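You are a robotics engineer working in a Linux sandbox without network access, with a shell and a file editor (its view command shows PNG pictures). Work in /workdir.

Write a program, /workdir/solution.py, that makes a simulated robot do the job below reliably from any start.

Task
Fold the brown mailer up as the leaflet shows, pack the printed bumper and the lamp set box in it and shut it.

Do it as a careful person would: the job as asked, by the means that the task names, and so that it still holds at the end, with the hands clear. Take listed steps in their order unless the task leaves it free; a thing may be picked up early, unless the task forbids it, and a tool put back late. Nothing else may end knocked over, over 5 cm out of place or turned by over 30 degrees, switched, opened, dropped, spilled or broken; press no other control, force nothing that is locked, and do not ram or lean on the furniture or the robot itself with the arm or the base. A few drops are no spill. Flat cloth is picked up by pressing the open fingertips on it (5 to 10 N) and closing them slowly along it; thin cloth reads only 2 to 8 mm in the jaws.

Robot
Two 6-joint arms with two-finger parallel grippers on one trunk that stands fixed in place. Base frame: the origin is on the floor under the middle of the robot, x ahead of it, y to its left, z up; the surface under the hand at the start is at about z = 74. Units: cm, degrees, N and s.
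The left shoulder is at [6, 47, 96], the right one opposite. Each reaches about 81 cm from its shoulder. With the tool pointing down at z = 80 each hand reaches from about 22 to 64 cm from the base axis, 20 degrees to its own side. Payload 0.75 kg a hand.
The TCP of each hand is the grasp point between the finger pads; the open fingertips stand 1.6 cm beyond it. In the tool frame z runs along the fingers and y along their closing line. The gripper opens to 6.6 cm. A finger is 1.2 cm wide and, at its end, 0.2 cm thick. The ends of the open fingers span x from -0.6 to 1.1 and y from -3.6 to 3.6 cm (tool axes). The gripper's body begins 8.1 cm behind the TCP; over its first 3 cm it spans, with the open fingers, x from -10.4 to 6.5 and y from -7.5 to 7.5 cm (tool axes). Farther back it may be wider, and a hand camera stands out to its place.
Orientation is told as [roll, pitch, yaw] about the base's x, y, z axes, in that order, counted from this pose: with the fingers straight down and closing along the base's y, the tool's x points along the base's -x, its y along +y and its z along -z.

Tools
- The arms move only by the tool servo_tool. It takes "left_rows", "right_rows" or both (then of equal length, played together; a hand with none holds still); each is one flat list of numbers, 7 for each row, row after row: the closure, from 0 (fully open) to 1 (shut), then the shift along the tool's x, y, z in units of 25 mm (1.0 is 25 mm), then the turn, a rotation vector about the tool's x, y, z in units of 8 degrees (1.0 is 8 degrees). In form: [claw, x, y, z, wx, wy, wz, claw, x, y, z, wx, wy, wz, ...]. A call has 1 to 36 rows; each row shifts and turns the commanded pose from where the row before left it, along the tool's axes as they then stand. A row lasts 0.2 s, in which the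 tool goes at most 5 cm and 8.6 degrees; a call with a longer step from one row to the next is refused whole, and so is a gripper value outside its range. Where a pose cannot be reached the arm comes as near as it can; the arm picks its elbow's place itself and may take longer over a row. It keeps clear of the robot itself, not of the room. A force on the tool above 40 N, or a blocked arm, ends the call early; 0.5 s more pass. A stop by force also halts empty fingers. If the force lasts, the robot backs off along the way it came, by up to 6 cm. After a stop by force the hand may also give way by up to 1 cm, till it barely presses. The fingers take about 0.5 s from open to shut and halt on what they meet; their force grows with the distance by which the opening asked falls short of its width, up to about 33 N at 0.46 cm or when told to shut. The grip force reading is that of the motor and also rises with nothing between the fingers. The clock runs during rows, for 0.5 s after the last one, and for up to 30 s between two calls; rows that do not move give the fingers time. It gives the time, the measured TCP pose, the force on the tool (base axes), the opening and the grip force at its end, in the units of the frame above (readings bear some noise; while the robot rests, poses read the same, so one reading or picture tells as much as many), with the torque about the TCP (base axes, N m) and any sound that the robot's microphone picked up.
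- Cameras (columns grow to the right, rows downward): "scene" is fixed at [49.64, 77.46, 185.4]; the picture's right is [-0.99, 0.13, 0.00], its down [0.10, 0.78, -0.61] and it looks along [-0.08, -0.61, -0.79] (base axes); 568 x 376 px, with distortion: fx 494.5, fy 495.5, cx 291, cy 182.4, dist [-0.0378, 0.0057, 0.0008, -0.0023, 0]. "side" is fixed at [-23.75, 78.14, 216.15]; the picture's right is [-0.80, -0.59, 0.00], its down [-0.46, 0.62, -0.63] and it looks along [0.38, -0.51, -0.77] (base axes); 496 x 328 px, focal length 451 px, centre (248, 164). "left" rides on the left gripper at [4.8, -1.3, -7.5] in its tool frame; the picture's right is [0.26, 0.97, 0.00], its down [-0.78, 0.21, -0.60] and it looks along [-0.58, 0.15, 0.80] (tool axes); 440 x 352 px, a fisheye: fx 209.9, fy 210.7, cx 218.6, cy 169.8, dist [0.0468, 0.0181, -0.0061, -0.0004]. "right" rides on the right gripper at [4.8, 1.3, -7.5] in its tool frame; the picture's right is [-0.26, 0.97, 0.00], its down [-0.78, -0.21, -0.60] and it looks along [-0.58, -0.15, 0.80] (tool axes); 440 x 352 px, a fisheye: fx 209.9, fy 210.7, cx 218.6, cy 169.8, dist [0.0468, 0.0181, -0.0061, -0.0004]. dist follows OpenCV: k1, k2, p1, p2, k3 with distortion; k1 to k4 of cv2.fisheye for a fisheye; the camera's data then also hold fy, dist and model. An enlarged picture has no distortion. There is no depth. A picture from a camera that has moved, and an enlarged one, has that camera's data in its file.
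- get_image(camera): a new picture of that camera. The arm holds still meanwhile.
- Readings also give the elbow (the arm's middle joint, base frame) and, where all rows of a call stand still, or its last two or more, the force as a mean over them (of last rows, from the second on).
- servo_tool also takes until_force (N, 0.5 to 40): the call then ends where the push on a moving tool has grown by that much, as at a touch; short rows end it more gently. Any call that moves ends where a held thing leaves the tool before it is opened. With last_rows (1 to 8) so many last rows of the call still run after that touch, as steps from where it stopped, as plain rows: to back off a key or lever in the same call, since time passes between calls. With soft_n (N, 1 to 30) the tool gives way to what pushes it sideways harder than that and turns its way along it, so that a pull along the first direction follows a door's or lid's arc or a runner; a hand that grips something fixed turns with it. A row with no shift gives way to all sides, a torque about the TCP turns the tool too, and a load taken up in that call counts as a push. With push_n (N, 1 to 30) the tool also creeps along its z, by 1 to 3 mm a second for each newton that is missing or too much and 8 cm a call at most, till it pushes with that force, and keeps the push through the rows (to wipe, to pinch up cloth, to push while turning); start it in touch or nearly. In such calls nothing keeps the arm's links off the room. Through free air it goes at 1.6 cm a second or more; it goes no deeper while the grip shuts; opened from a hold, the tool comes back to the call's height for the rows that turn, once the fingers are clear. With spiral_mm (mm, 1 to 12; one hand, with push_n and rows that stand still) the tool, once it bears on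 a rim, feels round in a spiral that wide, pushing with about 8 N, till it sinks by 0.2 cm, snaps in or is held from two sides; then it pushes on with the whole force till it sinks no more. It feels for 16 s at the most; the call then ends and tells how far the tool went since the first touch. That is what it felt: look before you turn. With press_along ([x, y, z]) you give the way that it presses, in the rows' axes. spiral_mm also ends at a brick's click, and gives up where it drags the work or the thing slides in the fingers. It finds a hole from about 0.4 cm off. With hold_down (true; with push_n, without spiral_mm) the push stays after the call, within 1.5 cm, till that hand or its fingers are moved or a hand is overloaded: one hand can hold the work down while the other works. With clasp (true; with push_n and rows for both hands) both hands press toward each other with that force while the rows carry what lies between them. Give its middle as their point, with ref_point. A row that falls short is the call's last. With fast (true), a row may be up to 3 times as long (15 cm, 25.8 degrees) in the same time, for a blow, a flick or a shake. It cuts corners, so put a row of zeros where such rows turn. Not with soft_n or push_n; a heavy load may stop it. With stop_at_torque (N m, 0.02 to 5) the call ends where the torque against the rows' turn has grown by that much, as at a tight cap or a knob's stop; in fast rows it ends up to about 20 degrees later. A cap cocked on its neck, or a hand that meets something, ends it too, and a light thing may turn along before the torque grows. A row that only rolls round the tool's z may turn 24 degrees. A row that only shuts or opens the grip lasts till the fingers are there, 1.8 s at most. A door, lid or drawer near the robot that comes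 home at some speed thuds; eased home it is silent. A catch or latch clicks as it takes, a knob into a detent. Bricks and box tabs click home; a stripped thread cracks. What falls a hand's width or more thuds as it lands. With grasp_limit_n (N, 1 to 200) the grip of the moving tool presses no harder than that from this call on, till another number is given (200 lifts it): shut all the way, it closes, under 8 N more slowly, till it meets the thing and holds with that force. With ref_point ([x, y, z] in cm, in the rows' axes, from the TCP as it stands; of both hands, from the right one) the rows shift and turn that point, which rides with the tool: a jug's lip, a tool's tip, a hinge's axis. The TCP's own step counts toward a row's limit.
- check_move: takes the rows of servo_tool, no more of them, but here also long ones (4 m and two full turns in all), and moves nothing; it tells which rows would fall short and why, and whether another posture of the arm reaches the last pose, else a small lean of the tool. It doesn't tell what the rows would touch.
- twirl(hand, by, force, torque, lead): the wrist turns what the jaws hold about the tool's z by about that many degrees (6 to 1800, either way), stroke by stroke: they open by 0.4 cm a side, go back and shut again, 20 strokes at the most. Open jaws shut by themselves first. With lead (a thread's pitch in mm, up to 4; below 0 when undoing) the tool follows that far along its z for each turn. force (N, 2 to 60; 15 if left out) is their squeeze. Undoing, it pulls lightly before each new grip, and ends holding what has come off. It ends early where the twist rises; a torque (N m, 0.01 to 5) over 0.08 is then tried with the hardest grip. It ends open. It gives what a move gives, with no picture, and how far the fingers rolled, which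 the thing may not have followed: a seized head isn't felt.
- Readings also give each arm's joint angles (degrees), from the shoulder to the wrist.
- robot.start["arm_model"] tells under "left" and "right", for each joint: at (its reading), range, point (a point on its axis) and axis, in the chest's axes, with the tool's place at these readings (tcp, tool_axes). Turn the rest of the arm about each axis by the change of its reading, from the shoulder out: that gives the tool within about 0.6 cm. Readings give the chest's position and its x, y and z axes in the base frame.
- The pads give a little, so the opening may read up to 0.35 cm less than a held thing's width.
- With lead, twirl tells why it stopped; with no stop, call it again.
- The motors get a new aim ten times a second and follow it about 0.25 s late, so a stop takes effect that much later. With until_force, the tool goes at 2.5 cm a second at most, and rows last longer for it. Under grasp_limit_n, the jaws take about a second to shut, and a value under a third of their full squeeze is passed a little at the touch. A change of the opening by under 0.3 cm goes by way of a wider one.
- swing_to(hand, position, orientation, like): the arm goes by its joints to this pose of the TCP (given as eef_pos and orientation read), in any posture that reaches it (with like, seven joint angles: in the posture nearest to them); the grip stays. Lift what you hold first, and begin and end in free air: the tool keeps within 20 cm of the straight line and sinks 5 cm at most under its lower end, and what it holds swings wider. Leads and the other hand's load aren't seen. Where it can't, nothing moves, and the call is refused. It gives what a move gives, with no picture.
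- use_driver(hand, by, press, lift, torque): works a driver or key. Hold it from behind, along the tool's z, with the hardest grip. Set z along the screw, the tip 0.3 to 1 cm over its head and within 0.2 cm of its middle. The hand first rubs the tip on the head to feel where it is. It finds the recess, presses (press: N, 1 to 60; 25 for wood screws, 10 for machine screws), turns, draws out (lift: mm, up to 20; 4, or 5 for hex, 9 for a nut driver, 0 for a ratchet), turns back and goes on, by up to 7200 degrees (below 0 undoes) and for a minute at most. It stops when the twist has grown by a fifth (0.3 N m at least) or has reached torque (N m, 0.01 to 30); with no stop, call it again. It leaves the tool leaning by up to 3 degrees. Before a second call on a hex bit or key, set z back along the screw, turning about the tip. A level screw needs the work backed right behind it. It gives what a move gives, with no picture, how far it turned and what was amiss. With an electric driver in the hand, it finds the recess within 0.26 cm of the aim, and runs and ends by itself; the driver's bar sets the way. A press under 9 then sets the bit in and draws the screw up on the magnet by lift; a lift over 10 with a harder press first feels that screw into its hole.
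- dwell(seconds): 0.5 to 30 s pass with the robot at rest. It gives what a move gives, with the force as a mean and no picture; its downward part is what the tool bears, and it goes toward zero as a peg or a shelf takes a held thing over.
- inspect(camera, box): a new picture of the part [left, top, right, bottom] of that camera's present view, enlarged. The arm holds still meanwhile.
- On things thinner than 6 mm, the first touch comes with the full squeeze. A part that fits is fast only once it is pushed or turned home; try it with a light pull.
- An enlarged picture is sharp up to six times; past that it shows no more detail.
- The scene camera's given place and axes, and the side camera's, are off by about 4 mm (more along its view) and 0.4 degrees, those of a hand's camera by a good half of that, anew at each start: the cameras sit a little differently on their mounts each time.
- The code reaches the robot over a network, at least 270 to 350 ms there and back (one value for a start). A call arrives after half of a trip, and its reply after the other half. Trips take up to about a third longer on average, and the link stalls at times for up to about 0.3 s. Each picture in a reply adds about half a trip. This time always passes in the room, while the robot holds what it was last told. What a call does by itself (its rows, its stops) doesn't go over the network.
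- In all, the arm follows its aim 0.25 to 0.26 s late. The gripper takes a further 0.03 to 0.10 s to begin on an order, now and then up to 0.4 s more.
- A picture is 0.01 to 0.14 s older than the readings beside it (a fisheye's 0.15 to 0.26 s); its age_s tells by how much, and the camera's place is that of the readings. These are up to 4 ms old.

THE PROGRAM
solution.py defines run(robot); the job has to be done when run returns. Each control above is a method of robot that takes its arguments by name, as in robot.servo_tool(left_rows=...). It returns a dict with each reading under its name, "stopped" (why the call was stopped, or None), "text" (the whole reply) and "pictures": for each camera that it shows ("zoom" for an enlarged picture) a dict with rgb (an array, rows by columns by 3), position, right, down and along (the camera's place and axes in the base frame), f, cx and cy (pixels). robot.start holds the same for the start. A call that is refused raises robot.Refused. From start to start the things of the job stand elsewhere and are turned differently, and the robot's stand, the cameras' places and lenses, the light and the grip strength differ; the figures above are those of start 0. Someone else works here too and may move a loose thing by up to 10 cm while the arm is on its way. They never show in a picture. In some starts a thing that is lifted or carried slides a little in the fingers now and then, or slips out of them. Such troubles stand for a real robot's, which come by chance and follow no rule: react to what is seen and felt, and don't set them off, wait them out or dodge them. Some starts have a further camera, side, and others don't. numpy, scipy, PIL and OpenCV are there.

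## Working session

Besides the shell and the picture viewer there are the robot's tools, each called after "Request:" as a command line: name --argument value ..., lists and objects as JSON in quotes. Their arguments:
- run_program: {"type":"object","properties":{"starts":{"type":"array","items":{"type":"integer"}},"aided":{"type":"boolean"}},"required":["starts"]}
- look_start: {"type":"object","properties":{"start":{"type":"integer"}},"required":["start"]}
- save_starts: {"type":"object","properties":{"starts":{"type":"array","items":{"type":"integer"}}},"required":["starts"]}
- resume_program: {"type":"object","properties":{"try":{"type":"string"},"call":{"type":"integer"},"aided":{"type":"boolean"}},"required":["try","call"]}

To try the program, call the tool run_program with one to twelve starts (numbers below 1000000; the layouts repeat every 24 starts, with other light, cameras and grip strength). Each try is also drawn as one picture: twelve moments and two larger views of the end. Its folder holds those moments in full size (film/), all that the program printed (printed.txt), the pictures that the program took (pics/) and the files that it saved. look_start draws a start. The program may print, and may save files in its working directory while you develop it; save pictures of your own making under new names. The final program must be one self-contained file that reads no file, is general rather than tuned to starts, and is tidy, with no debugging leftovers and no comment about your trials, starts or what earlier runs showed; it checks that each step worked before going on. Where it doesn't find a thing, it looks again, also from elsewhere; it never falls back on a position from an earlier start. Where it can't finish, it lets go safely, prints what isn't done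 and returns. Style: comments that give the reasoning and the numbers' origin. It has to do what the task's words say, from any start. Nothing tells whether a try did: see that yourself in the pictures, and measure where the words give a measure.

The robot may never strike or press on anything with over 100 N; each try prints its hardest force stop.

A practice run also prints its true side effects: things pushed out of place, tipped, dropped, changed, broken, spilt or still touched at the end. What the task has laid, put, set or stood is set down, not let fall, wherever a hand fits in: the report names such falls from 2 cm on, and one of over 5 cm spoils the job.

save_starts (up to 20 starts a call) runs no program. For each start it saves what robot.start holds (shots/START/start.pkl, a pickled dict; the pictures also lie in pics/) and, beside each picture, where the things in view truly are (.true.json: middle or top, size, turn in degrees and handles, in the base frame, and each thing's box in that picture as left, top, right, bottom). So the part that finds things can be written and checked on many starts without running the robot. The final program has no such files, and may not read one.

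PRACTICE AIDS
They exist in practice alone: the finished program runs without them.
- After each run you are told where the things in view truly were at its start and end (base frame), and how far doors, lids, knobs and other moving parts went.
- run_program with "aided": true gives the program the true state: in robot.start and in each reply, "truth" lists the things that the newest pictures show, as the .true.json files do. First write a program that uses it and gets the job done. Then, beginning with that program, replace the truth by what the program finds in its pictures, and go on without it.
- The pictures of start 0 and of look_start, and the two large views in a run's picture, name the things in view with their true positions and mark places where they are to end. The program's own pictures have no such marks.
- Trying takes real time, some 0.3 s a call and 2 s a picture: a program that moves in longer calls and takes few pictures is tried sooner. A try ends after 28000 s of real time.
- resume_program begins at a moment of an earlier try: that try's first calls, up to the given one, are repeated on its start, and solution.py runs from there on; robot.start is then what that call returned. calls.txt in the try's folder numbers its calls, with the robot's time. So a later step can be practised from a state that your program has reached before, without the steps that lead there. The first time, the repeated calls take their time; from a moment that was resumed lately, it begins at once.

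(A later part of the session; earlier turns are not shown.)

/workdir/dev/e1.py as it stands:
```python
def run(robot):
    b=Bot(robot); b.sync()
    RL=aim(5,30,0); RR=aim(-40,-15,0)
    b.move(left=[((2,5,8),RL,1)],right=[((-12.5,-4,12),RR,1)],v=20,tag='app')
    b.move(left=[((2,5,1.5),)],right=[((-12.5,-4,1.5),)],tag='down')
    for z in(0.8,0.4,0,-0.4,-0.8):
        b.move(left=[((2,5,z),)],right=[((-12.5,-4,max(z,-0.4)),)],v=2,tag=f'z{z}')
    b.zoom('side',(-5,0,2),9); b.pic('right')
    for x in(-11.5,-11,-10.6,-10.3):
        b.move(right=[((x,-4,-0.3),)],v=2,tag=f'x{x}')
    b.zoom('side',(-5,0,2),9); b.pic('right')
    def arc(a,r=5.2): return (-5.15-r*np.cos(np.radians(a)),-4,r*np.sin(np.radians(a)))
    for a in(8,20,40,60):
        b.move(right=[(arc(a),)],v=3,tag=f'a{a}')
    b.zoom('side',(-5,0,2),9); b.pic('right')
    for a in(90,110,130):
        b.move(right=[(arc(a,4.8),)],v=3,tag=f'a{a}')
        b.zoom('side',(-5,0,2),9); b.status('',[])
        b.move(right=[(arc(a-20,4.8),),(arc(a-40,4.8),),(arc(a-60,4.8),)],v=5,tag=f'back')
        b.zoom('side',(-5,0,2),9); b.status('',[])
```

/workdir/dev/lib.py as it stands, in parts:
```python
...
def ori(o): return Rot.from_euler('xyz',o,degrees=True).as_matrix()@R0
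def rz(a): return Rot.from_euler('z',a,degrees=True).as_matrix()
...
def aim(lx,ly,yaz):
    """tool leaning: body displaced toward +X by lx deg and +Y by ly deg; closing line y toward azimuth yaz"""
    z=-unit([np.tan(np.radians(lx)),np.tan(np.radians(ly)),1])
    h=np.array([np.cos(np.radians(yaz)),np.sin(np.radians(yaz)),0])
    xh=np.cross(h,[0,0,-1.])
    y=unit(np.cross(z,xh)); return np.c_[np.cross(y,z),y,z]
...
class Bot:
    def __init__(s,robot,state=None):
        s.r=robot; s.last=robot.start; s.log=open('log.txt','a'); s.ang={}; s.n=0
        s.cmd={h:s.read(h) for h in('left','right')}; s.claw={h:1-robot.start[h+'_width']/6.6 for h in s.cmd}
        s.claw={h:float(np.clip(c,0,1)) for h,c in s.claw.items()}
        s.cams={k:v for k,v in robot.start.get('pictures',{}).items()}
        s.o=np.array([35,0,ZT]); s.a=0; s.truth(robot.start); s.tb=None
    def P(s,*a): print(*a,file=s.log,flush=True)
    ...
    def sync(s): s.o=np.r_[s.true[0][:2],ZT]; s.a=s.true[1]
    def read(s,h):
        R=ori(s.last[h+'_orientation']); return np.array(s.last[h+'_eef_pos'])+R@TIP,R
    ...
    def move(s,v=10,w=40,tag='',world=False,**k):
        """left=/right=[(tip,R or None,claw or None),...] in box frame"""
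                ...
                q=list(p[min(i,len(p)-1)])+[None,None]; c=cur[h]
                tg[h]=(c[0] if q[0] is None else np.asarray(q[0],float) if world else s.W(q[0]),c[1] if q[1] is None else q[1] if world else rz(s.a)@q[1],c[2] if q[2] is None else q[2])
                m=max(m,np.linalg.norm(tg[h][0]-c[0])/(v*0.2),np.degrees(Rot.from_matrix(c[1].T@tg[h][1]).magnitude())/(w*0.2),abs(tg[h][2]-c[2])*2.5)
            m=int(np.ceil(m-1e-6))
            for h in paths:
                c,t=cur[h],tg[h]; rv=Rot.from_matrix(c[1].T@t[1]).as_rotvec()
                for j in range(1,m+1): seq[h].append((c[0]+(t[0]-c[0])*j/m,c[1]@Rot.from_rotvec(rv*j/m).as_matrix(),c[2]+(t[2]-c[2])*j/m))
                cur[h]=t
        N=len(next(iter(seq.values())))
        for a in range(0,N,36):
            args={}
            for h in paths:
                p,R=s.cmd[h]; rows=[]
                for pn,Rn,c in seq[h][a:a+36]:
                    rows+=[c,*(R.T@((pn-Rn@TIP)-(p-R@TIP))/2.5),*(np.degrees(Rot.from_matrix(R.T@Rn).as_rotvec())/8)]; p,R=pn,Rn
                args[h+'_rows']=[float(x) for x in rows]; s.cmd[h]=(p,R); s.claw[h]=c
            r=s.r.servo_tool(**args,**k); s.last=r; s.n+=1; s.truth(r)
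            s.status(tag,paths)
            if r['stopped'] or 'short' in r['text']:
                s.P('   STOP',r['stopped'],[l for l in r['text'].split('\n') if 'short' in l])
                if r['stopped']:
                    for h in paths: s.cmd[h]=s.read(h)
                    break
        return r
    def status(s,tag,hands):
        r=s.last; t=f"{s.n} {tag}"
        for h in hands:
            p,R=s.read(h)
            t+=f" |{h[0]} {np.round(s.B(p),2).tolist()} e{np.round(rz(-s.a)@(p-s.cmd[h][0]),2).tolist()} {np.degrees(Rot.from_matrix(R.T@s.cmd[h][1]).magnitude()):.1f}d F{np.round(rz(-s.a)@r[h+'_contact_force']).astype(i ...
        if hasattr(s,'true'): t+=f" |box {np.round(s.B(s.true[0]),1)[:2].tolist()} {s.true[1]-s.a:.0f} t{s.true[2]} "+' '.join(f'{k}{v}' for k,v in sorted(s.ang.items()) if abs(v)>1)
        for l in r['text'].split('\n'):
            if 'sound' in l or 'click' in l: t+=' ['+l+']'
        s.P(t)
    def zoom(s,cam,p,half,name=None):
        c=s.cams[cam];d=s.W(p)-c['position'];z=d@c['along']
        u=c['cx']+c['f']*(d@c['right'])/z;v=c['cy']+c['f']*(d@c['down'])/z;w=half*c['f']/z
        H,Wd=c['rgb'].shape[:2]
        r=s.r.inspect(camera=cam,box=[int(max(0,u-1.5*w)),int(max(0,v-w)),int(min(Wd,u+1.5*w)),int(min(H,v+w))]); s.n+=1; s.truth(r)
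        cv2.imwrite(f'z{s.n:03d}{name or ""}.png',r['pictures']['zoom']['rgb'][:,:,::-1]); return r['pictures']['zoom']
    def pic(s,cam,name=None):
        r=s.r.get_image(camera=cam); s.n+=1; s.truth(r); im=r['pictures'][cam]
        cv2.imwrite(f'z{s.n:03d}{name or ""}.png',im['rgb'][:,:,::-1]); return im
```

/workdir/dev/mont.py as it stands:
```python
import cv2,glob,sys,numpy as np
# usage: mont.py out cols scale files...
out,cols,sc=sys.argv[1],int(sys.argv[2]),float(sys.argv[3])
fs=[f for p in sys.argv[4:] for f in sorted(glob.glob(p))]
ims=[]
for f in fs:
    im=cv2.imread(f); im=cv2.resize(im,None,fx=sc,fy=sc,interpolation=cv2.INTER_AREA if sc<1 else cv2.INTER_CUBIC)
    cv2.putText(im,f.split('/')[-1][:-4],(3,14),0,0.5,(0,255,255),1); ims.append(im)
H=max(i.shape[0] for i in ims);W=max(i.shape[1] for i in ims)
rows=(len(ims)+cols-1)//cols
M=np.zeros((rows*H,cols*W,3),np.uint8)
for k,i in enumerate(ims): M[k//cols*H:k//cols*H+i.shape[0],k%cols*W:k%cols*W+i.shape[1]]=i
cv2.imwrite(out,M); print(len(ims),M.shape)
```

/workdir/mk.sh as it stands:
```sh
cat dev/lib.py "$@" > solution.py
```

View /tmp/a.png

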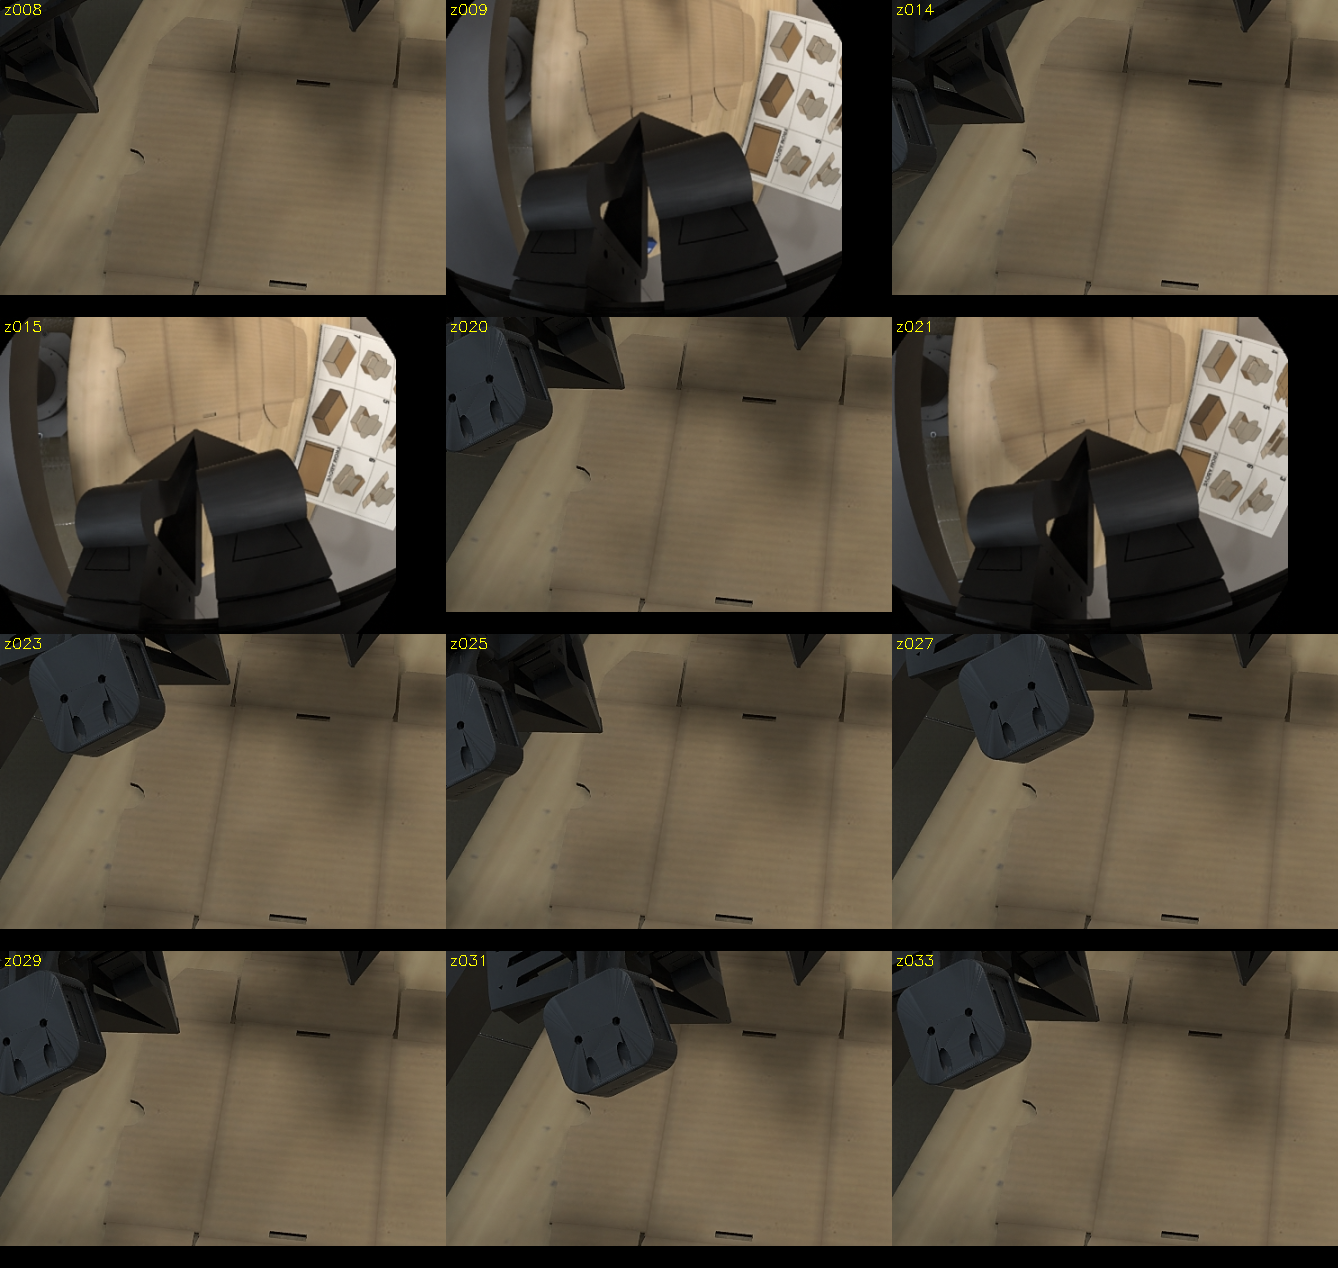

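```bash
cd /workdir; cat > dev/kin.py <<'E'
SIDE={'left':1,'right':-1}
def ik(h,tip,R):
    """joint angles q1,q2,q4,q5,q6,q7 and wrist distance"""
    sg=SIDE[h]; w=tip-R@TIP-19.97*R[:,2]-np.array([6,47*sg,96.])
    az=np.arctan2(w[1],w[0]); d=np.linalg.norm(w); L1,L2=30.59,30.0
    el=np.arctan2(np.hypot(w[0],w[1]),w[2]); dd=min(d,L1+L2-1e-3)
    up=el-np.arccos((L1**2+dd**2-L2**2)/(2*L1*dd)); fo=el+np.arccos((L2**2+dd**2-L1**2)/(2*L2*dd))
    F=Rot.from_euler('ZY',[az,fo]).as_matrix(); q=Rot.from_matrix(F.T@R).as_euler('ZYZ',degrees=True)
    q2=np.degrees(up)-11.31
    return np.array([-sg*np.degrees(az),q2,np.degrees(fo)-q2,-sg*q[0],q[1],-sg*q[2]]),d
def links(h,tip,R):
    q,d=ik(h,tip,R); sg=SIDE[h]; S=np.array([6,47*sg,96.]); az=np.radians(-sg*q[0]); up=np.radians(q[1]+11.31)
    return S,S+30.59*np.array([np.sin(up)*np.cos(az),np.sin(up)*np.sin(az),np.cos(up)]),tip-R@TIP-19.97*R[:,2]
E
cat > /tmp/t.py <<'E'
exec(open('dev/lib.py').read()); exec(open('dev/kin.py').read())
np.set_printoptions(precision=1,suppress=True)
R=ori([0.1,0,21.1]); print(ik('right',np.array([38.07,.14,88.34])+R@TIP,R))
R=ori([-0.5,0.3,0.3]); print(ik('left',np.array([39.9,35.04,100.02])+R@TIP,R))
o=np.array([35.4,.2,74]); A=rz(13)
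for h,p,R in(('left',(2,5,0),aim(5,30,0)),('left',(2,5,0),aim(5,30,180)),('right',(-12.5,-4,12),aim(-40,-15,0)),('right',(-12.5,-4,0),aim(-40,-15,0)),('right',(-12.5,-4,0),aim(-40,-15,180))):
    print(h,p,ik(h,o+A@p,A@R))
E
python3 /tmp/t.py; cat runs/007_start7/calls.txt | head -8
```

```text
(array([55.7, 50.9, 42.9,  0.1, 86.2, 34.6]), np.float64(58.30900548029374))
(array([ 19.1,   1.1, 100.2,   0.6,  78.8,  19.3]), np.float64(43.25053664077443))
left (2, 5, 0) (array([ 46.3,  38.5, 101.5,  51.3,  24.2, -74. ]), np.float64(42.76910309242045))
left (2, 5, 0) (array([ 46. ,  38.4, 102.5,  52.9,  23.8, 104. ]), np.float64(42.40661861295558))
right (-12.5, -4, 12) (array([  79.8,   13.3,  122.9,  -67.5,   32.7, -151.8]), np.float64(34.06961547556546))
right (-12.5, -4, 0) (array([  79.8,   33.6,  123. , -101.2,   30.6, -112.7]), np.float64(34.01758380540124))
right (-12.5, -4, 0) (array([ 80.2,  33.8, 122.1, -99.6,  30.6,  65.9]), np.float64(34.42386501397639))
1 2.7 s servo_tool
2 4.2 s servo_tool
3 5.5 s servo_tool
4 6.5 s servo_tool
5 7.5 s servo_tool
6 8.7 s servo_tool
7 9.7 s servo_tool
8 10.1 s inspect
```

```bash
cd /workdir
python3 - <<'E'
s=open('dev/lib.py').read()
s=s.replace("        N=len(next(iter(seq.values())))\n","""        N=len(next(iter(seq.values())))
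        for h in paths:
            Q=[ik(h,p,R) for p,R,c in seq[h]]; q=np.array([x[0] for x in Q]); d=max(x[1] for x in Q)
            if d>60 or abs(q[:,5]).max()>168 or abs(q[:,3]).max()>168 or q[:,1].max()>68 or q[:,4].min()<10 or q[:,4].max()>124: s.P('   WARN',tag,h,round(d,1),q.min(0).round(),q.max(0).round())
""").replace("if r['stopped']:\n","if 1:\n")
open('dev/lib.py','w').write(s)
E
echo 'cat dev/lib.py dev/kin.py "$@" > solution.py' > mk.sh
cat > last.sh <<'E'
d=$(ls -d runs/* | tail -1); cat $d/log.txt | tail -${3:-80}; tail -5 $d/printed.txt; python3 dev/mont.py /tmp/a.png ${1:-3} ${2:-0.8} "$d/z*.png"
E
sed -i 's/RR=aim(-40,-15,0)/RR=aim(-35,-15,180)/' dev/e1.py; sh mk.sh dev/e1.py
```

```text
(no output)
```

Request:
run_program --starts '[7]' --aided true

```text
start 7: the program ran to its end; ended at 31 s after 33 calls; force stops 0; side effects: none; picture: runs/008_start7/film.png
truly, at the start (base frame, cm): brown mailer middle [35.4, 0.2, 74.1], turned -77.0 degrees; printed bumper middle [50.4, 33.4, 74.8], turned 136.0 degrees; brown mailer inside top [35.8, 0.2, 74.3], turned -77.0 degrees; lamp set box middle [35.5, -34.4, 74.9], turned -30.0 degrees; brown mailer left wall top middle [32.1, 14.8, 74.1], turned to -0.0 degrees (shut 90.0, open 0.0); brown mailer left inner wall middle [31.4, 17.8, 74.1], turned to -0.0 degrees (shut 90.0, open 0.0); brown mailer left outer wall middle [32.8, 11.6, 74.1], turned to -0.0 degrees (shut 90.0, open 0.0); brown mailer left front ear middle [25.3, 8.8, 74.1], turned to -0.0 degrees (shut 90.0, open 0.0); brown mailer left back ear middle [40.7, 12.4, 74.1], turned to 0.0 degrees (shut 90.0, open 0.0); brown mailer right front ear middle [30.1, -12.1, 74.1], turned to -0.0 degrees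 (shut 90.0, open 0.0); brown mailer right wall top middle [38.8, -14.4, 74.1], turned to -0.0 degrees (shut 90.0, open 0.0); brown mailer right outer wall middle [38.1, -11.3, 74.1], turned to -0.0 degrees (shut 90.0, open 0.0); brown mailer right inner wall middle [39.5, -17.5, 74.1], turned to -0.0 degrees (shut 90.0, open 0.0); brown mailer left lid wing middle [48.8, 13.3, 74.1], turned to 0.0 degrees (shut 90.0, open 0.0); brown mailer front wall middle [27.6, -1.6, 74.1], turned to 0.0 degrees (shut 90.0, open 0.0); brown mailer back wall middle [43.3, 2.0, 74.1], turned to -0.0 degrees (shut 90.0, open 0.0)
truly, at the end (base frame, cm): brown mailer middle [35.4, 0.2, 74.1], turned -77.0 degrees; printed bumper middle [50.4, 33.4, 74.8], turned 136.0 degrees; brown mailer inside top [35.8, 0.2, 74.3], turned -77.0 degrees; lamp set box middle [35.5, -34.4, 74.9], turned -30.0 degrees; brown mailer left outer wall middle [32.8, 11.6, 74.1], turned to -0.0 degrees (shut 90.0, open 0.0); brown mailer left back ear middle [40.7, 12.4, 74.1], turned to 0.0 degrees (shut 90.0, open 0.0); brown mailer back wall middle [43.3, 2.0, 74.1], turned to -0.0 degrees (shut 90.0, open 0.0); brown mailer right front ear middle [30.1, -12.1, 74.1], turned to -0.0 degrees (shut 90.0, open 0.0); brown mailer front wall middle [27.6, -1.6, 74.1], turned to 0.0 degrees (shut 90.0, open 0.0); brown mailer left wall top middle [32.1, 14.8, 74.1], turned to -0.0 degrees (shut 90.0, open 0.0); brown mailer left front ear middle [25.3, 8.8, 74.1], turned to -0.0 degrees (shut 90.0, open 0.0); brown mailer left inner wall middle [31.4, 17.8, 74.1], turned to -0.0 degrees (shut 90.0, open 0.0); brown mailer left lid wing middle [48.8, 13.3, 74.1], turned to 0.0 degrees (shut 90.0, open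 0.0); brown mailer lid middle [51.0, 3.7, 74.1], turned to -0.0 degrees (shut 90.0, open 0.0); brown mailer right outer wall middle [38.1, -11.3, 74.1], turned to -0.0 degrees (shut 90.0, open 0.0); brown mailer right wall top middle [38.8, -14.4, 74.1], turned to -0.0 degrees (shut 90.0, open 0.0)
truly, parts that move: brown mailer left wall top turns from 90 (shut) to 0 (open) degrees: -0 at the start, -0 to -0 on the way, -0 at the end; brown mailer left inner wall turns from 90 (shut) to 0 (open) degrees: -0 at the start, -0 to -0 on the way, -0 at the end; brown mailer left outer wall turns from 90 (shut) to 0 (open) degrees: -0 at the start, -0 to -0 on the way, -0 at the end; brown mailer left front ear turns from 90 (shut) to 0 (open) degrees: -0 at the start, -0 to -0 on the way, -0 at the end; brown mailer left back ear turns from 90 (shut) to 0 (open) degrees: 0 at the start, 0 to 0 on the way, 0 at the end; brown mailer right front ear turns from 90 (shut) to 0 (open) degrees: -0 at the start, -0 to -0 on the way, -0 at the end; brown mailer right wall top turns from 90 (shut) to 0 (open) degrees: -0 at the start, -0 to -0 on the way, -0 at the end; brown mailer right outer wall turns from 90 (shut) to 0 (open) degrees: -0 at the start, -0 to -0 on the way, -0 at the end
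```

```bash
cd /workdir; sh last.sh 4 0.7
```

```text
1 app |l [1.81, 5.06, 8.42] e[-0.19, 0.06, 0.42] 0.1d F[-7, 11, 4] w0.0 |r [-12.11, -3.89, 12.91] e[0.39, 0.11, 0.91] 1.1d F[2, 2, 6] w0.0 |box [0.0, 0.0] 0 t0 
2 down |l [2.16, 4.56, 4.62] e[0.16, -0.44, 3.12] 0.8d F[1, -3, 6] w0.0 |r [-12.12, -3.67, 7.28] e[0.38, 0.33, 5.78] 1.2d F[1, 4, 5] w0.0 |box [0.0, 0.0] 0 t0 
   STOP None ["right hand out of reach, approached as far as the arm can: row 4 (row 4: the arm would meet the robot's body; short by 1.6 cm and 0.0 degrees)"]
3 z0.8 |l [2.14, 4.57, 4.27] e[0.14, -0.43, 3.47] 0.1d F[2, -2, 5] w0.0 |r [-12.13, -3.71, 7.25] e[0.37, 0.29, 6.45] 0.1d F[0, 3, 5] w0.0 |box [0.0, 0.0] 0 t0 
   STOP None ["right hand out of reach, approached as far as the arm can: row 1 (row 1: the arm would meet the robot's body; short by 0.4 cm and 0.0 degrees)"]
4 z0.4 |l [2.12, 4.6, 4.08] e[0.12, -0.4, 3.68] 0.0d F[2, -3, 5] w0.0 |r [-12.15, -3.75, 7.19] e[0.35, 0.25, 6.79] 0.0d F[-1, 0, 6] w0.0 |box [0.0, 0.0] 0 t0 
   STOP None ["right hand out of reach, approached as far as the arm can: row 1 (row 1: the arm would meet the robot's body; short by 0.4 cm and 0.0 degrees)"]
5 z0 |l [2.09, 4.63, 3.86] e[0.09, -0.37, 3.86] 0.1d F[3, -3, 5] w0.0 |r [-12.16, -3.77, 7.16] e[0.34, 0.23, 7.16] 0.1d F[-1, 1, 5] w0.0 |box [0.0, 0.0] 0 t0 
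   STOP None ["right hand out of reach, approached as far as the arm can: row 1 (row 1: the arm would meet the robot's body; short by 0.3 cm and 0.0 degrees)"]
6 z-0.4 |l [2.05, 4.68, 3.58] e[0.05, -0.32, 3.98] 0.1d F[1, -1, 5] w0.0 |r [-12.18, -3.79, 7.14] e[0.32, 0.21, 7.54] 0.1d F[-1, 0, 5] w0.0 |box [0.0, 0.0] 0 t0 
   STOP None ["right hand out of reach, approached as far as the arm can: row 1 (row 1: the arm would meet the robot's body; short by 0.4 cm and 0.0 degrees)"]
7 z-0.8 |l [2.06, 4.69, 3.3] e[0.06, -0.31, 4.1] 0.1d F[0, 0, 6] w0.0 |r [-12.18, -3.79, 7.08] e[0.32, 0.21, 7.48] 0.0d F[-1, -1, 6] w0.0 |box [0.0, 0.0] 0 t0 
   STOP None ["right hand out of reach, approached as far as the arm can: row 1 (row 1: the arm would meet the robot's body; short by 0.3 cm and 0.0 degrees)"]
10 x-11.5 |r [-12.2, -3.82, 7.04] e[-0.7, 0.18, 7.34] 0.1d F[-1, 0, 5] w0.0 |box [0.0, 0.0] 0 t0 
   STOP None ["right hand out of reach, approached as far as the arm can: row 1 (row 1: the arm would meet the robot's body; short by 0.4 cm and 0.0 degrees)"]
11 x-11 |r [-12.2, -3.86, 7.02] e[-1.2, 0.14, 7.32] 0.1d F[-1, 0, 5] w0.0 |box [0.0, 0.0] 0 t0 
   STOP None ["right hand out of reach, approached as far as the arm can: row 2 (row 2: the arm would meet the robot's body; short by 0.4 cm and 0.0 degrees)"]
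12 x-10.6 |r [-12.2, -3.87, 7.0] e[-1.6, 0.13, 7.3] 0.0d F[-1, 0, 4] w0.0 |box [0.0, 0.0] 0 t0 
   STOP None ["right hand out of reach, approached as far as the arm can: row 1 (row 1: the arm would meet the robot's body; short by 0.4 cm and 0.0 degrees)"]
13 x-10.3 |r [-12.21, -3.88, 6.99] e[-1.91, 0.12, 7.29] 0.0d F[-1, 0, 4] w0.0 |box [0.0, 0.0] 0 t0 
   STOP None ["right hand out of reach, approached as far as the arm can: row 1 (row 1: the arm would meet the robot's body; short by 0.4 cm and 0.0 degrees)"]
16 a8 |r [-12.22, -3.9, 6.98] e[-1.92, 0.1, 6.26] 0.0d F[-1, 0, 5] w0.0 |box [0.0, 0.0] 0 t0 
   STOP None ["right hand out of reach, approached as far as the arm can: row 1 (row 1: the arm would meet the robot's body; short by 0.6 cm and 0.0 degrees)"]
17 a20 |r [-12.23, -3.9, 6.96] e[-2.2, 0.1, 5.18] 0.0d F[0, -1, 4] w0.0 |box [0.0, 0.0] 0 t0 
   STOP None ["right hand out of reach, approached as far as the arm can: row 1 (row 1: the arm would meet the robot's body; short by 0.5 cm and 0.0 degrees)"]
18 a40 |r [-12.24, -3.91, 6.95] e[-3.1, 0.09, 3.61] 0.1d F[0, 0, 4] w0.0 |box [0.0, 0.0] 0 t0 
   STOP None ["right hand out of reach, approached as far as the arm can: row 1 (row 1: the arm would meet the robot's body; short by 0.6 cm and 0.0 degrees)"]
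19 a60 |r [-12.24, -3.92, 6.93] e[-4.49, 0.08, 2.42] 0.1d F[-1, 0, 4] w0.0 |box [0.0, 0.0] 0 t0 
   STOP None ["right hand out of reach, approached as far as the arm can: row 1 (row 1: the arm would meet the robot's body; short by 0.6 cm and 0.0 degrees)"]
22 a90 |r [-12.24, -3.91, 6.91] e[-7.09, 0.09, 2.11] 0.0d F[-2, -1, 3] w0.0 |box [0.0, 0.0] 0 t0 
   STOP None ["right hand out of reach, approached as far as the arm can: row 1 (row 1: the arm would meet the robot's body; short by 0.6 cm and 0.0 degrees)"]
23  |box [0.0, 0.0] 0 t0 
24 back |r [-12.24, -3.92, 6.89] e[-2.93, 0.08, 4.49] 0.0d F[-1, 0, 4] w0.0 |box [0.0, 0.0] 0 t0 
   STOP None ["right hand out of reach, approached as far as the arm can: row 1 (row 1: the arm would meet the robot's body; short by 1.0 cm and 0.0 degrees)"]
25  |box [0.0, 0.0] 0 t0 
26 a110 |r [-12.25, -3.93, 6.87] e[-8.74, 0.07, 2.36] 0.0d F[-1, -2, 4] w0.0 |box [0.0, 0.0] 0 t0 
   STOP None ["right hand out of reach, approached as far as the arm can: row 1 (row 1: the arm would meet the robot's body; short by 0.6 cm and 0.0 degrees)"]
27  |box [0.0, 0.0] 0 t0 
28 back |r [-12.25, -3.93, 6.86] e[-4.02, 0.07, 3.18] 0.0d F[-1, -2, 3] w0.0 |box [0.0, 0.0] 0 t0 
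   STOP None ["right hand out of reach, approached as far as the arm can: row 1 (row 1: the arm would meet the robot's body; short by 1.0 cm and 0.0 degrees)"]
29  |box [0.0, 0.0] 0 t0 
30 a130 |r [-12.27, -3.94, 6.82] e[-10.2, 0.06, 3.14] 0.1d F[-1, -1, 3] w0.0 |box [0.0, 0.0] 0 t0 
   STOP None ["right hand out of reach, approached as far as the arm can: row 1 (row 1: the arm would meet the robot's body; short by 0.5 cm and 0.0 degrees)"]
31  |box [0.0, 0.0] 0 t0 
32 back |r [-12.27, -3.94, 6.81] e[-5.47, 0.06, 2.3] 0.1d F[-2, -2, 3] w0.0 |box [0.0, 0.0] 0 t0 
   STOP None ["right hand out of reach, approached as far as the arm can: row 1 (row 1: the arm would meet the robot's body; short by 0.9 cm and 0.0 degrees)"]
33  |box [0.0, 0.0] 0 t0 
12 (738, 1388, 3)
```

View /tmp/a.png

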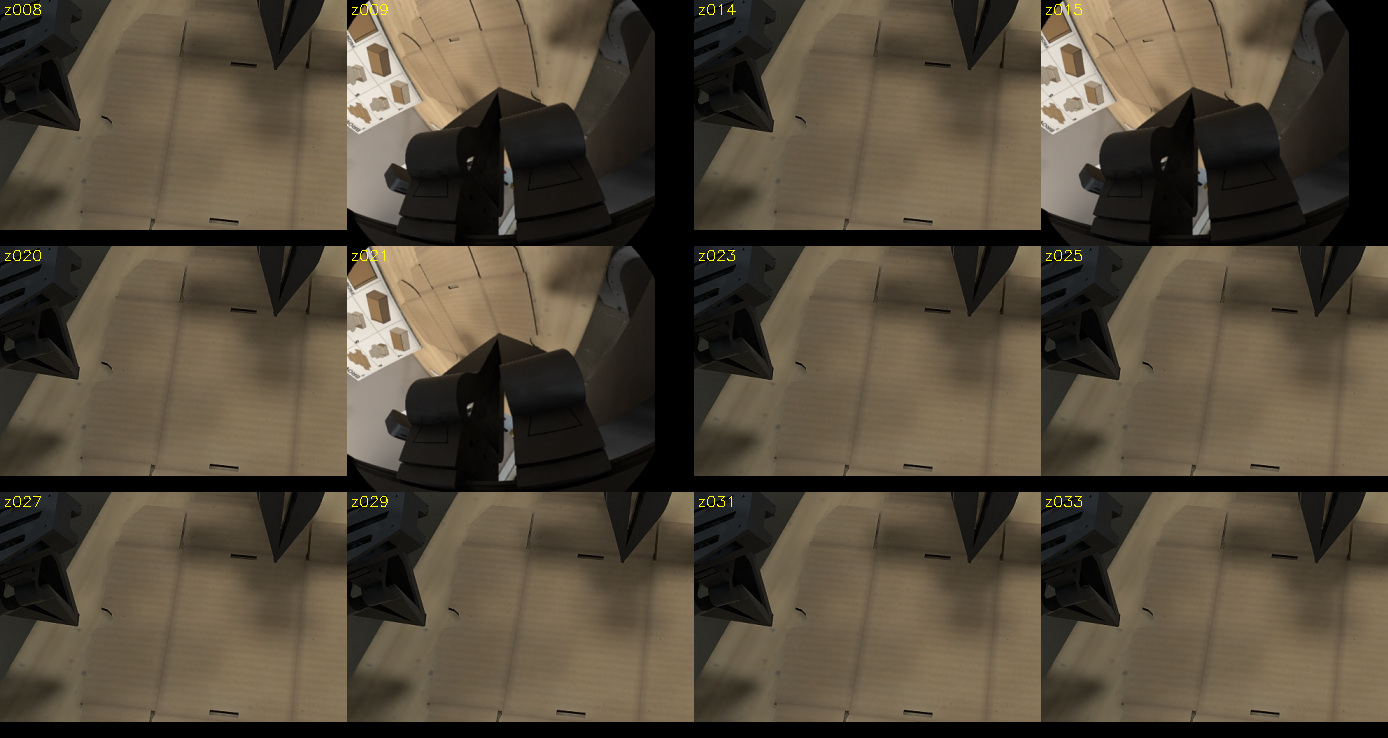

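```bash
cd /workdir; python3 - <<'E'
s=open('dev/lib.py').read()
s=s.replace("""                if 1:
""","""                if not r['stopped'] and not s.lax: raise SystemExit
                if 1:
""").replace("s.tb=None","s.lax=False")
s=s.replace("    def status(s","""    def check(s,h,wps):
        p,R=s.cmd[h]; rows=[]
        for pn,Rn in wps:
            rows+=[s.claw[h],*(R.T@((pn-Rn@TIP)-(p-R@TIP))/2.5),*(np.degrees(Rot.from_matrix(R.T@Rn).as_rotvec())/8)]; p,R=np.asarray(pn,float),Rn
        return s.r.check_move(**{h+'_rows':[float(x) for x in rows]})['text']
    def status(s""")
open('dev/lib.py','w').write(s)
E
cat > dev/e2.py <<'E'
import re
def run(robot):
    b=Bot(robot)
    b.move(world=True,left=[((40,35,95),aim(0,0,90),1)],right=[((36,-12,90),aim(0,-10,90),1)],v=20)
    def probe(tag,R,p0,d,n=30,st=0.5):
        wp=[(np.array(p0)+[0,0,8],R)]+[(np.array(p0)+np.array(d)*st*i,R) for i in range(n)]
        t=b.check('right',wp); m=re.search(r'\(row (\d+): ([^;]*);',t)
        b.P(tag,p0,(np.round(np.array(p0)+np.array(d)*st*(int(m[1])-2),1).tolist(),m[2][-22:]) if m else t[:80])
    for yaz in(90,180,270):
        for z in(74,78,84): probe(f'yaz{yaz}',aim(0,0,yaz),(31,-10,z),(-1,0,0),34)
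    for lx in(-20,-35): probe(f'lx{lx}',aim(lx,-15,180),(40,-4,74),(-1,0,0),34)
    probe('down',aim(0,0,90),(12,-10,92),(0,0,-1))
    b.move(world=True,left=[((36,5,76),aim(0,30,90),1)],right=[((36,-20,85),aim(0,-30,90),1)],v=20)
    for ly in(0,-30):
      for yaz in(90,180): probe(f'hh{ly} {yaz}',aim(0,ly,yaz),(36,-12 if ly==0 else -8,76),(0,1,0),34)
    b.move(world=True,left=[((36,5,76),aim(0,30,0),1)],v=20)
    for ly in(0,-30):
      for yaz in(90,180): probe(f'hh{ly} {yaz}',aim(0,ly,yaz),(36,-12 if ly==0 else -8,76),(0,1,0),34)
E
sh mk.sh dev/e2.py
```

```text
(no output)
```

Request:
run_program --starts '[1]'

```text
start 1: the program ran to its end; ended at 15 s after 23 calls; force stops 0; side effects: none; picture: runs/009_start1/film.png
truly, at the start (base frame, cm): brown mailer middle [35.4, -9.5, 74.1], turned -71.0 degrees; printed bumper middle [38.8, 18.7, 74.8], turned -49.0 degrees; brown mailer inside top [35.8, -9.4, 74.3], turned -71.0 degrees; lamp set box middle [40.6, -42.3, 74.9], turned -35.0 degrees; brown mailer left wall top middle [30.4, 4.6, 74.1], turned to -0.0 degrees (shut 90.0, open 0.0); brown mailer left back ear middle [39.3, 3.2, 74.1], turned to 0.0 degrees (shut 90.0, open 0.0); brown mailer left inner wall middle [29.4, 7.6, 74.1], turned to -0.0 degrees (shut 90.0, open 0.0); brown mailer left outer wall middle [31.5, 1.6, 74.1], turned to -0.0 degrees (shut 90.0, open 0.0); brown mailer left lid wing middle [47.2, 5.0, 74.1], turned to 0.0 degrees (shut 90.0, open 0.0); brown mailer left front ear middle [24.4, -2.0, 74.1], turned to -0.0 degrees (shut 90.0, open 0.0); brown mailer back wall middle [43.0, -6.8, 74.1], turned to -0.0 degrees (shut 90.0, open 0.0); brown mailer right inner wall middle [41.4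, -26.6, 74.1], turned to -0.0 degrees (shut 90.0, open 0.0); brown mailer right wall top middle [40.3, -23.7, 74.1], turned to -0.0 degrees (shut 90.0, open 0.0); brown mailer lid middle [50.4, -4.2, 74.1], turned to -0.0 degrees (shut 90.0, open 0.0); brown mailer right outer wall middle [39.3, -20.6, 74.1], turned to -0.0 degrees (shut 90.0, open 0.0); brown mailer front wall middle [27.8, -12.2, 74.1], turned to 0.0 degrees (shut 90.0, open 0.0)
truly, at the end (base frame, cm): brown mailer middle [35.4, -9.5, 74.1], turned -71.0 degrees; printed bumper middle [38.8, 18.7, 74.8], turned -49.0 degrees; brown mailer inside top [35.8, -9.4, 74.3], turned -71.0 degrees; lamp set box middle [40.6, -42.3, 74.9], turned -35.0 degrees; brown mailer left back ear middle [39.3, 3.2, 74.1], turned to 0.0 degrees (shut 90.0, open 0.0); brown mailer left wall top middle [30.4, 4.6, 74.1], turned to -0.0 degrees (shut 90.0, open 0.0); brown mailer left outer wall middle [31.5, 1.6, 74.1], turned to -0.0 degrees (shut 90.0, open 0.0); brown mailer left inner wall middle [29.4, 7.6, 74.1], turned to -0.0 degrees (shut 90.0, open 0.0); brown mailer left lid wing middle [47.2, 5.0, 74.1], turned to 0.0 degrees (shut 90.0, open 0.0); brown mailer right outer wall middle [39.3, -20.6, 74.1], turned to -0.0 degrees (shut 90.0, open 0.0); brown mailer right wall top middle [40.3, -23.7, 74.1], turned to -0.0 degrees (shut 90.0, open 0.0); brown mailer right front ear middle [31.5, -22.3, 74.1], turned to -0.0 degrees (shut 90.0, open 0.0); brown mailer right inner wall middle [41.4, -26.6, 74.1], turned to -0.0 degrees (shut 90.0, open 0.0); brown mailer back wall middle [43.0, -6.8, 74.1], turned to -0.0 degrees (shut 90.0, open 0.0); brown mailer left front ear middle [24.4, -2.0, 74.1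], turned to -0.0 degrees (shut 90.0, open 0.0); brown mailer right back ear middle [46.4, -17.0, 74.1], turned to 0.0 degrees (shut 90.0, open 0.0)
truly, parts that move: brown mailer left wall top turns from 90 (shut) to 0 (open) degrees: -0 at the start, -0 to -0 on the way, -0 at the end; brown mailer left back ear turns from 90 (shut) to 0 (open) degrees: 0 at the start, 0 to 0 on the way, 0 at the end; brown mailer left inner wall turns from 90 (shut) to 0 (open) degrees: -0 at the start, -0 to -0 on the way, -0 at the end; brown mailer left outer wall turns from 90 (shut) to 0 (open) degrees: -0 at the start, -0 to -0 on the way, -0 at the end; brown mailer left lid wing turns from 90 (shut) to 0 (open) degrees: 0 at the start, 0 to 0 on the way, 0 at the end; brown mailer left front ear turns from 90 (shut) to 0 (open) degrees: -0 at the start, -0 to -0 on the way, -0 at the end; brown mailer back wall turns from 90 (shut) to 0 (open) degrees: -0 at the start, -0 to -0 on the way, -0 at the end; brown mailer right inner wall turns from 90 (shut) to 0 (open) degrees: -0 at the start, -0 to -0 on the way, -0 at the end
```

```bash
cd /workdir; d=$(ls -d runs/* | tail -1); cat $d/log.txt
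```

```text
1  |l [4.94, 34.86, 20.52] e[-0.06, -0.14, -0.48] 1.2d F[15, -6, 1] w0.0 |r [1.27, -12.13, 16.56] e[0.27, -0.13, 0.56] 0.7d F[1, 2, 5] w0.0
yaz90 (31, -10, 74) ([22.5, -10.0, 74.0], " meet the robot's body")
yaz90 (31, -10, 78) ([18.5, -10.0, 78.0], " meet the robot's body")
yaz90 (31, -10, 84) every row is in reach
yaz180 (31, -10, 74) ([24.5, -10.0, 74.0], " meet the robot's body")
yaz180 (31, -10, 78) ([19.0, -10.0, 78.0], " meet the robot's body")
yaz180 (31, -10, 84) every row is in reach
yaz270 (31, -10, 74) ([20.0, -10.0, 74.0], " meet the robot's body")
yaz270 (31, -10, 78) ([19.0, -10.0, 78.0], " meet the robot's body")
yaz270 (31, -10, 84) every row is in reach
lx-20 (40, -4, 74) ([28.0, -4.0, 74.0], " meet the robot's body")
lx-35 (40, -4, 74) ([29.5, -4.0, 74.0], " meet the robot's body")
down (12, -10, 92) ([12.0, -10.0, 82.5], " meet the robot's body")
2  |l [0.99, 5.03, 2.5] e[-0.01, 0.03, 0.5] 0.2d F[-8, 9, 5] w0.0 |r [0.87, -19.94, 10.43] e[-0.13, 0.06, -0.57] 1.1d F[12, 6, -5] w0.0
hh0 90 (36, -12, 76) every row is in reach
hh0 180 (36, -12, 76) ([36.0, -1.5, 76.0], 'uld meet the other arm')
hh-30 90 (36, -8, 76) every row is in reach
hh-30 180 (36, -8, 76) ([36.0, 6.5, 76.0], 'uld meet the other arm')
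3  |l [1.23, 4.92, 2.32] e[0.23, -0.08, 0.32] 0.4d F[5, -3, 1] w0.0
hh0 90 (36, -12, 76) ([36.0, -2.5, 76.0], 'uld meet the other arm')
hh0 180 (36, -12, 76) ([36.0, -3.0, 76.0], 'uld meet the other arm')
hh-30 90 (36, -8, 76) ([36.0, 6.0, 76.0], 'uld meet the other arm')
hh-30 180 (36, -8, 76) ([36.0, 5.5, 76.0], 'uld meet the other arm')
```

```bash
cd /workdir
cat > dev/e1.py <<'E'
def run(robot):
    b=Bot(robot); b.sync()
    RR=aim(5,-30,150); RL=aim(-35,10,0)
    b.move(right=[((2,-5,8),RR,1)],left=[((-12.5,4,12),RL,1)],v=20,tag='app')
    b.move(right=[((2,-5,1.5),)],left=[((-12.5,4,1.5),)],tag='down')
    for z in(0.4,0,-0.4,-0.8):
        b.move(right=[((2,-5,z),)],left=[((-12.5,4,max(z,-0.4)),)],v=2,tag=f'z{z}')
    Z=lambda:b.zoom('scene',(-5,0,2),9)
    Z(); b.pic('left')
    for x in(-11.5,-11,-10.6,-10.3):
        b.move(left=[((x,4,-0.3),)],v=2,tag=f'x{x}')
    Z(); b.pic('left')
    def arc(a,r=5.2): return (-5.15-r*np.cos(np.radians(a)),4,r*np.sin(np.radians(a)))
    for a in(8,20,40,60):
        b.move(left=[(arc(a),)],v=3,tag=f'a{a}')
    Z(); b.pic('left')
    for a in(90,110,130):
        b.move(left=[(arc(a,4.8),)],v=3,tag=f'a{a}')
        Z(); b.status('',[])
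        b.move(left=[(arc(a-20,4.8),),(arc(a-40,4.8),),(arc(a-60,4.8),)],v=5,tag=f'back')
        Z(); b.status('',[])
E
sh mk.sh dev/e1.py
```

```text
(no output)
```

Request:
run_program --starts '[0]' --aided true

```text
start 0: the program ran to its end; ended at 42 s after 32 calls; force stops 0; side effects: mailer is still touched; picture: runs/010_start0/film.png
truly, at the start (base frame, cm): brown mailer middle [40.6, -0.1, 74.1], turned -122.0 degrees; printed bumper middle [41.0, 29.3, 74.8], turned 50.0 degrees; brown mailer inside top [40.9, -0.3, 74.3], turned -122.0 degrees; lamp set box middle [45.5, -32.8, 74.9], turned -176.0 degrees; brown mailer right back ear middle [41.6, -13.4, 74.1], turned to 0.0 degrees (shut 90.0, open 0.0); brown mailer right wall top middle [32.7, -12.8, 74.1], turned to -0.0 degrees (shut 90.0, open 0.0); brown mailer right inner wall middle [31.0, -15.5, 74.1], turned to -0.0 degrees (shut 90.0, open 0.0); brown mailer right outer wall middle [34.4, -10.0, 74.1], turned to -0.0 degrees (shut 90.0, open 0.0); brown mailer right lid wing middle [49.0, -16.8, 74.1], turned to 0.0 degrees (shut 90.0, open 0.0); brown mailer right front ear middle [28.2, -5.0, 74.1], turned to -0.0 degrees (shut 90.0, open 0.0); brown mailer back wall middle [47.4, -4.3, 74.1], turned to -0.0 degrees (shut 90.0, open 0.0); brown mailer lid middle [54.1, -8.5, 74.1], turned to -0.0 degrees (shut 90.0, open 0.0); brown mailer left front ear middle [39.5, 13.2, 74.1], turned to -0.0 degrees (shut 90.0, open 0.0); brown mailer front wall middle [33.8, 4.2, 74.1], turned to 0.0 degrees (shut 90.0, open 0.0); brown mailer tuck flap middle [60.5, -12.4, 74.1], turned to -0.0 degrees (shut 90.0, open 0.0); brown mailer left outer wall middle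 [46.8, 9.9, 74.1], turned to -0.0 degrees (shut 90.0, open 0.0)
truly, at the end (base frame, cm): brown mailer middle [41.3, 0.2, 74.1], turned -125.0 degrees; printed bumper middle [41.0, 29.3, 74.8], turned 50.0 degrees; brown mailer inside top [41.6, -0.1, 74.3], turned -125.0 degrees; lamp set box middle [45.5, -32.8, 74.9], turned -176.0 degrees; brown mailer front wall middle [34.7, 4.7, 74.2], turned to 0.1 degrees (shut 90.0, open 0.0); brown mailer right outer wall middle [34.6, -9.5, 74.2], turned to 0.0 degrees (shut 90.0, open 0.0); brown mailer right back ear middle [41.7, -13.2, 74.2], turned to 0.0 degrees (shut 90.0, open 0.0); brown mailer back wall middle [47.9, -4.4, 74.1], turned to 0.0 degrees (shut 90.0, open 0.0); brown mailer left front ear middle [40.8, 13.5, 74.2], turned to 0.0 degrees (shut 90.0, open 0.0); brown mailer right wall top middle [32.8, -12.2, 74.2], turned to -0.0 degrees (shut 90.0, open 0.0); brown mailer right front ear middle [28.7, -4.2, 74.2], turned to 0.0 degrees (shut 90.0, open 0.0); brown mailer right inner wall middle [31.0, -14.8, 74.2], turned to -0.0 degrees (shut 90.0, open 0.0); brown mailer left outer wall middle [47.9, 9.8, 74.2], turned to 0.0 degrees (shut 90.0, open 0.0); brown mailer right lid wing middle [48.9, -17.0, 74.2], turned to 0.0 degrees (shut 90.0, open 0.0); brown mailer lid middle [54.4, -8.9, 74.2], turned to -0.0 degrees (shut 90.0, open 0.0); brown mailer left wall top middle [49.8, 12.5, 74.2], turned to -0.0 degrees (shut 90.0, open 0.0)
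truly, parts that move: brown mailer right back ear turns from 90 (shut) to 0 (open) degrees: 0 at the start, 0 to 0 on the way, 0 at the end; brown mailer right wall top turns from 90 (shut) to 0 (open) degrees: -0 at the start, -0 to -0 on the way, -0 at the end; brown mailer right inner wall turns from 90 (shut) to 0 (open) degrees: -0 at the start, -0 to -0 on the way, -0 at the end; brown mailer right outer wall turns from 90 (shut) to 0 (open) degrees: -0 at the start, -0 to -0 on the way, 0 at the end; brown mailer right lid wing turns from 90 (shut) to 0 (open) degrees: 0 at the start, 0 to 0 on the way, 0 at the end; brown mailer right front ear turns from 90 (shut) to 0 (open) degrees: -0 at the start, -0 to -0 on the way, 0 at the end; brown mailer back wall turns from 90 (shut) to 0 (open) degrees: -0 at the start, -0 to -0 on the way, 0 at the end; brown mailer lid turns from 90 (shut) to 0 (open) degrees: -0 at the start, -0 to -0 on the way, -0 at the end
```

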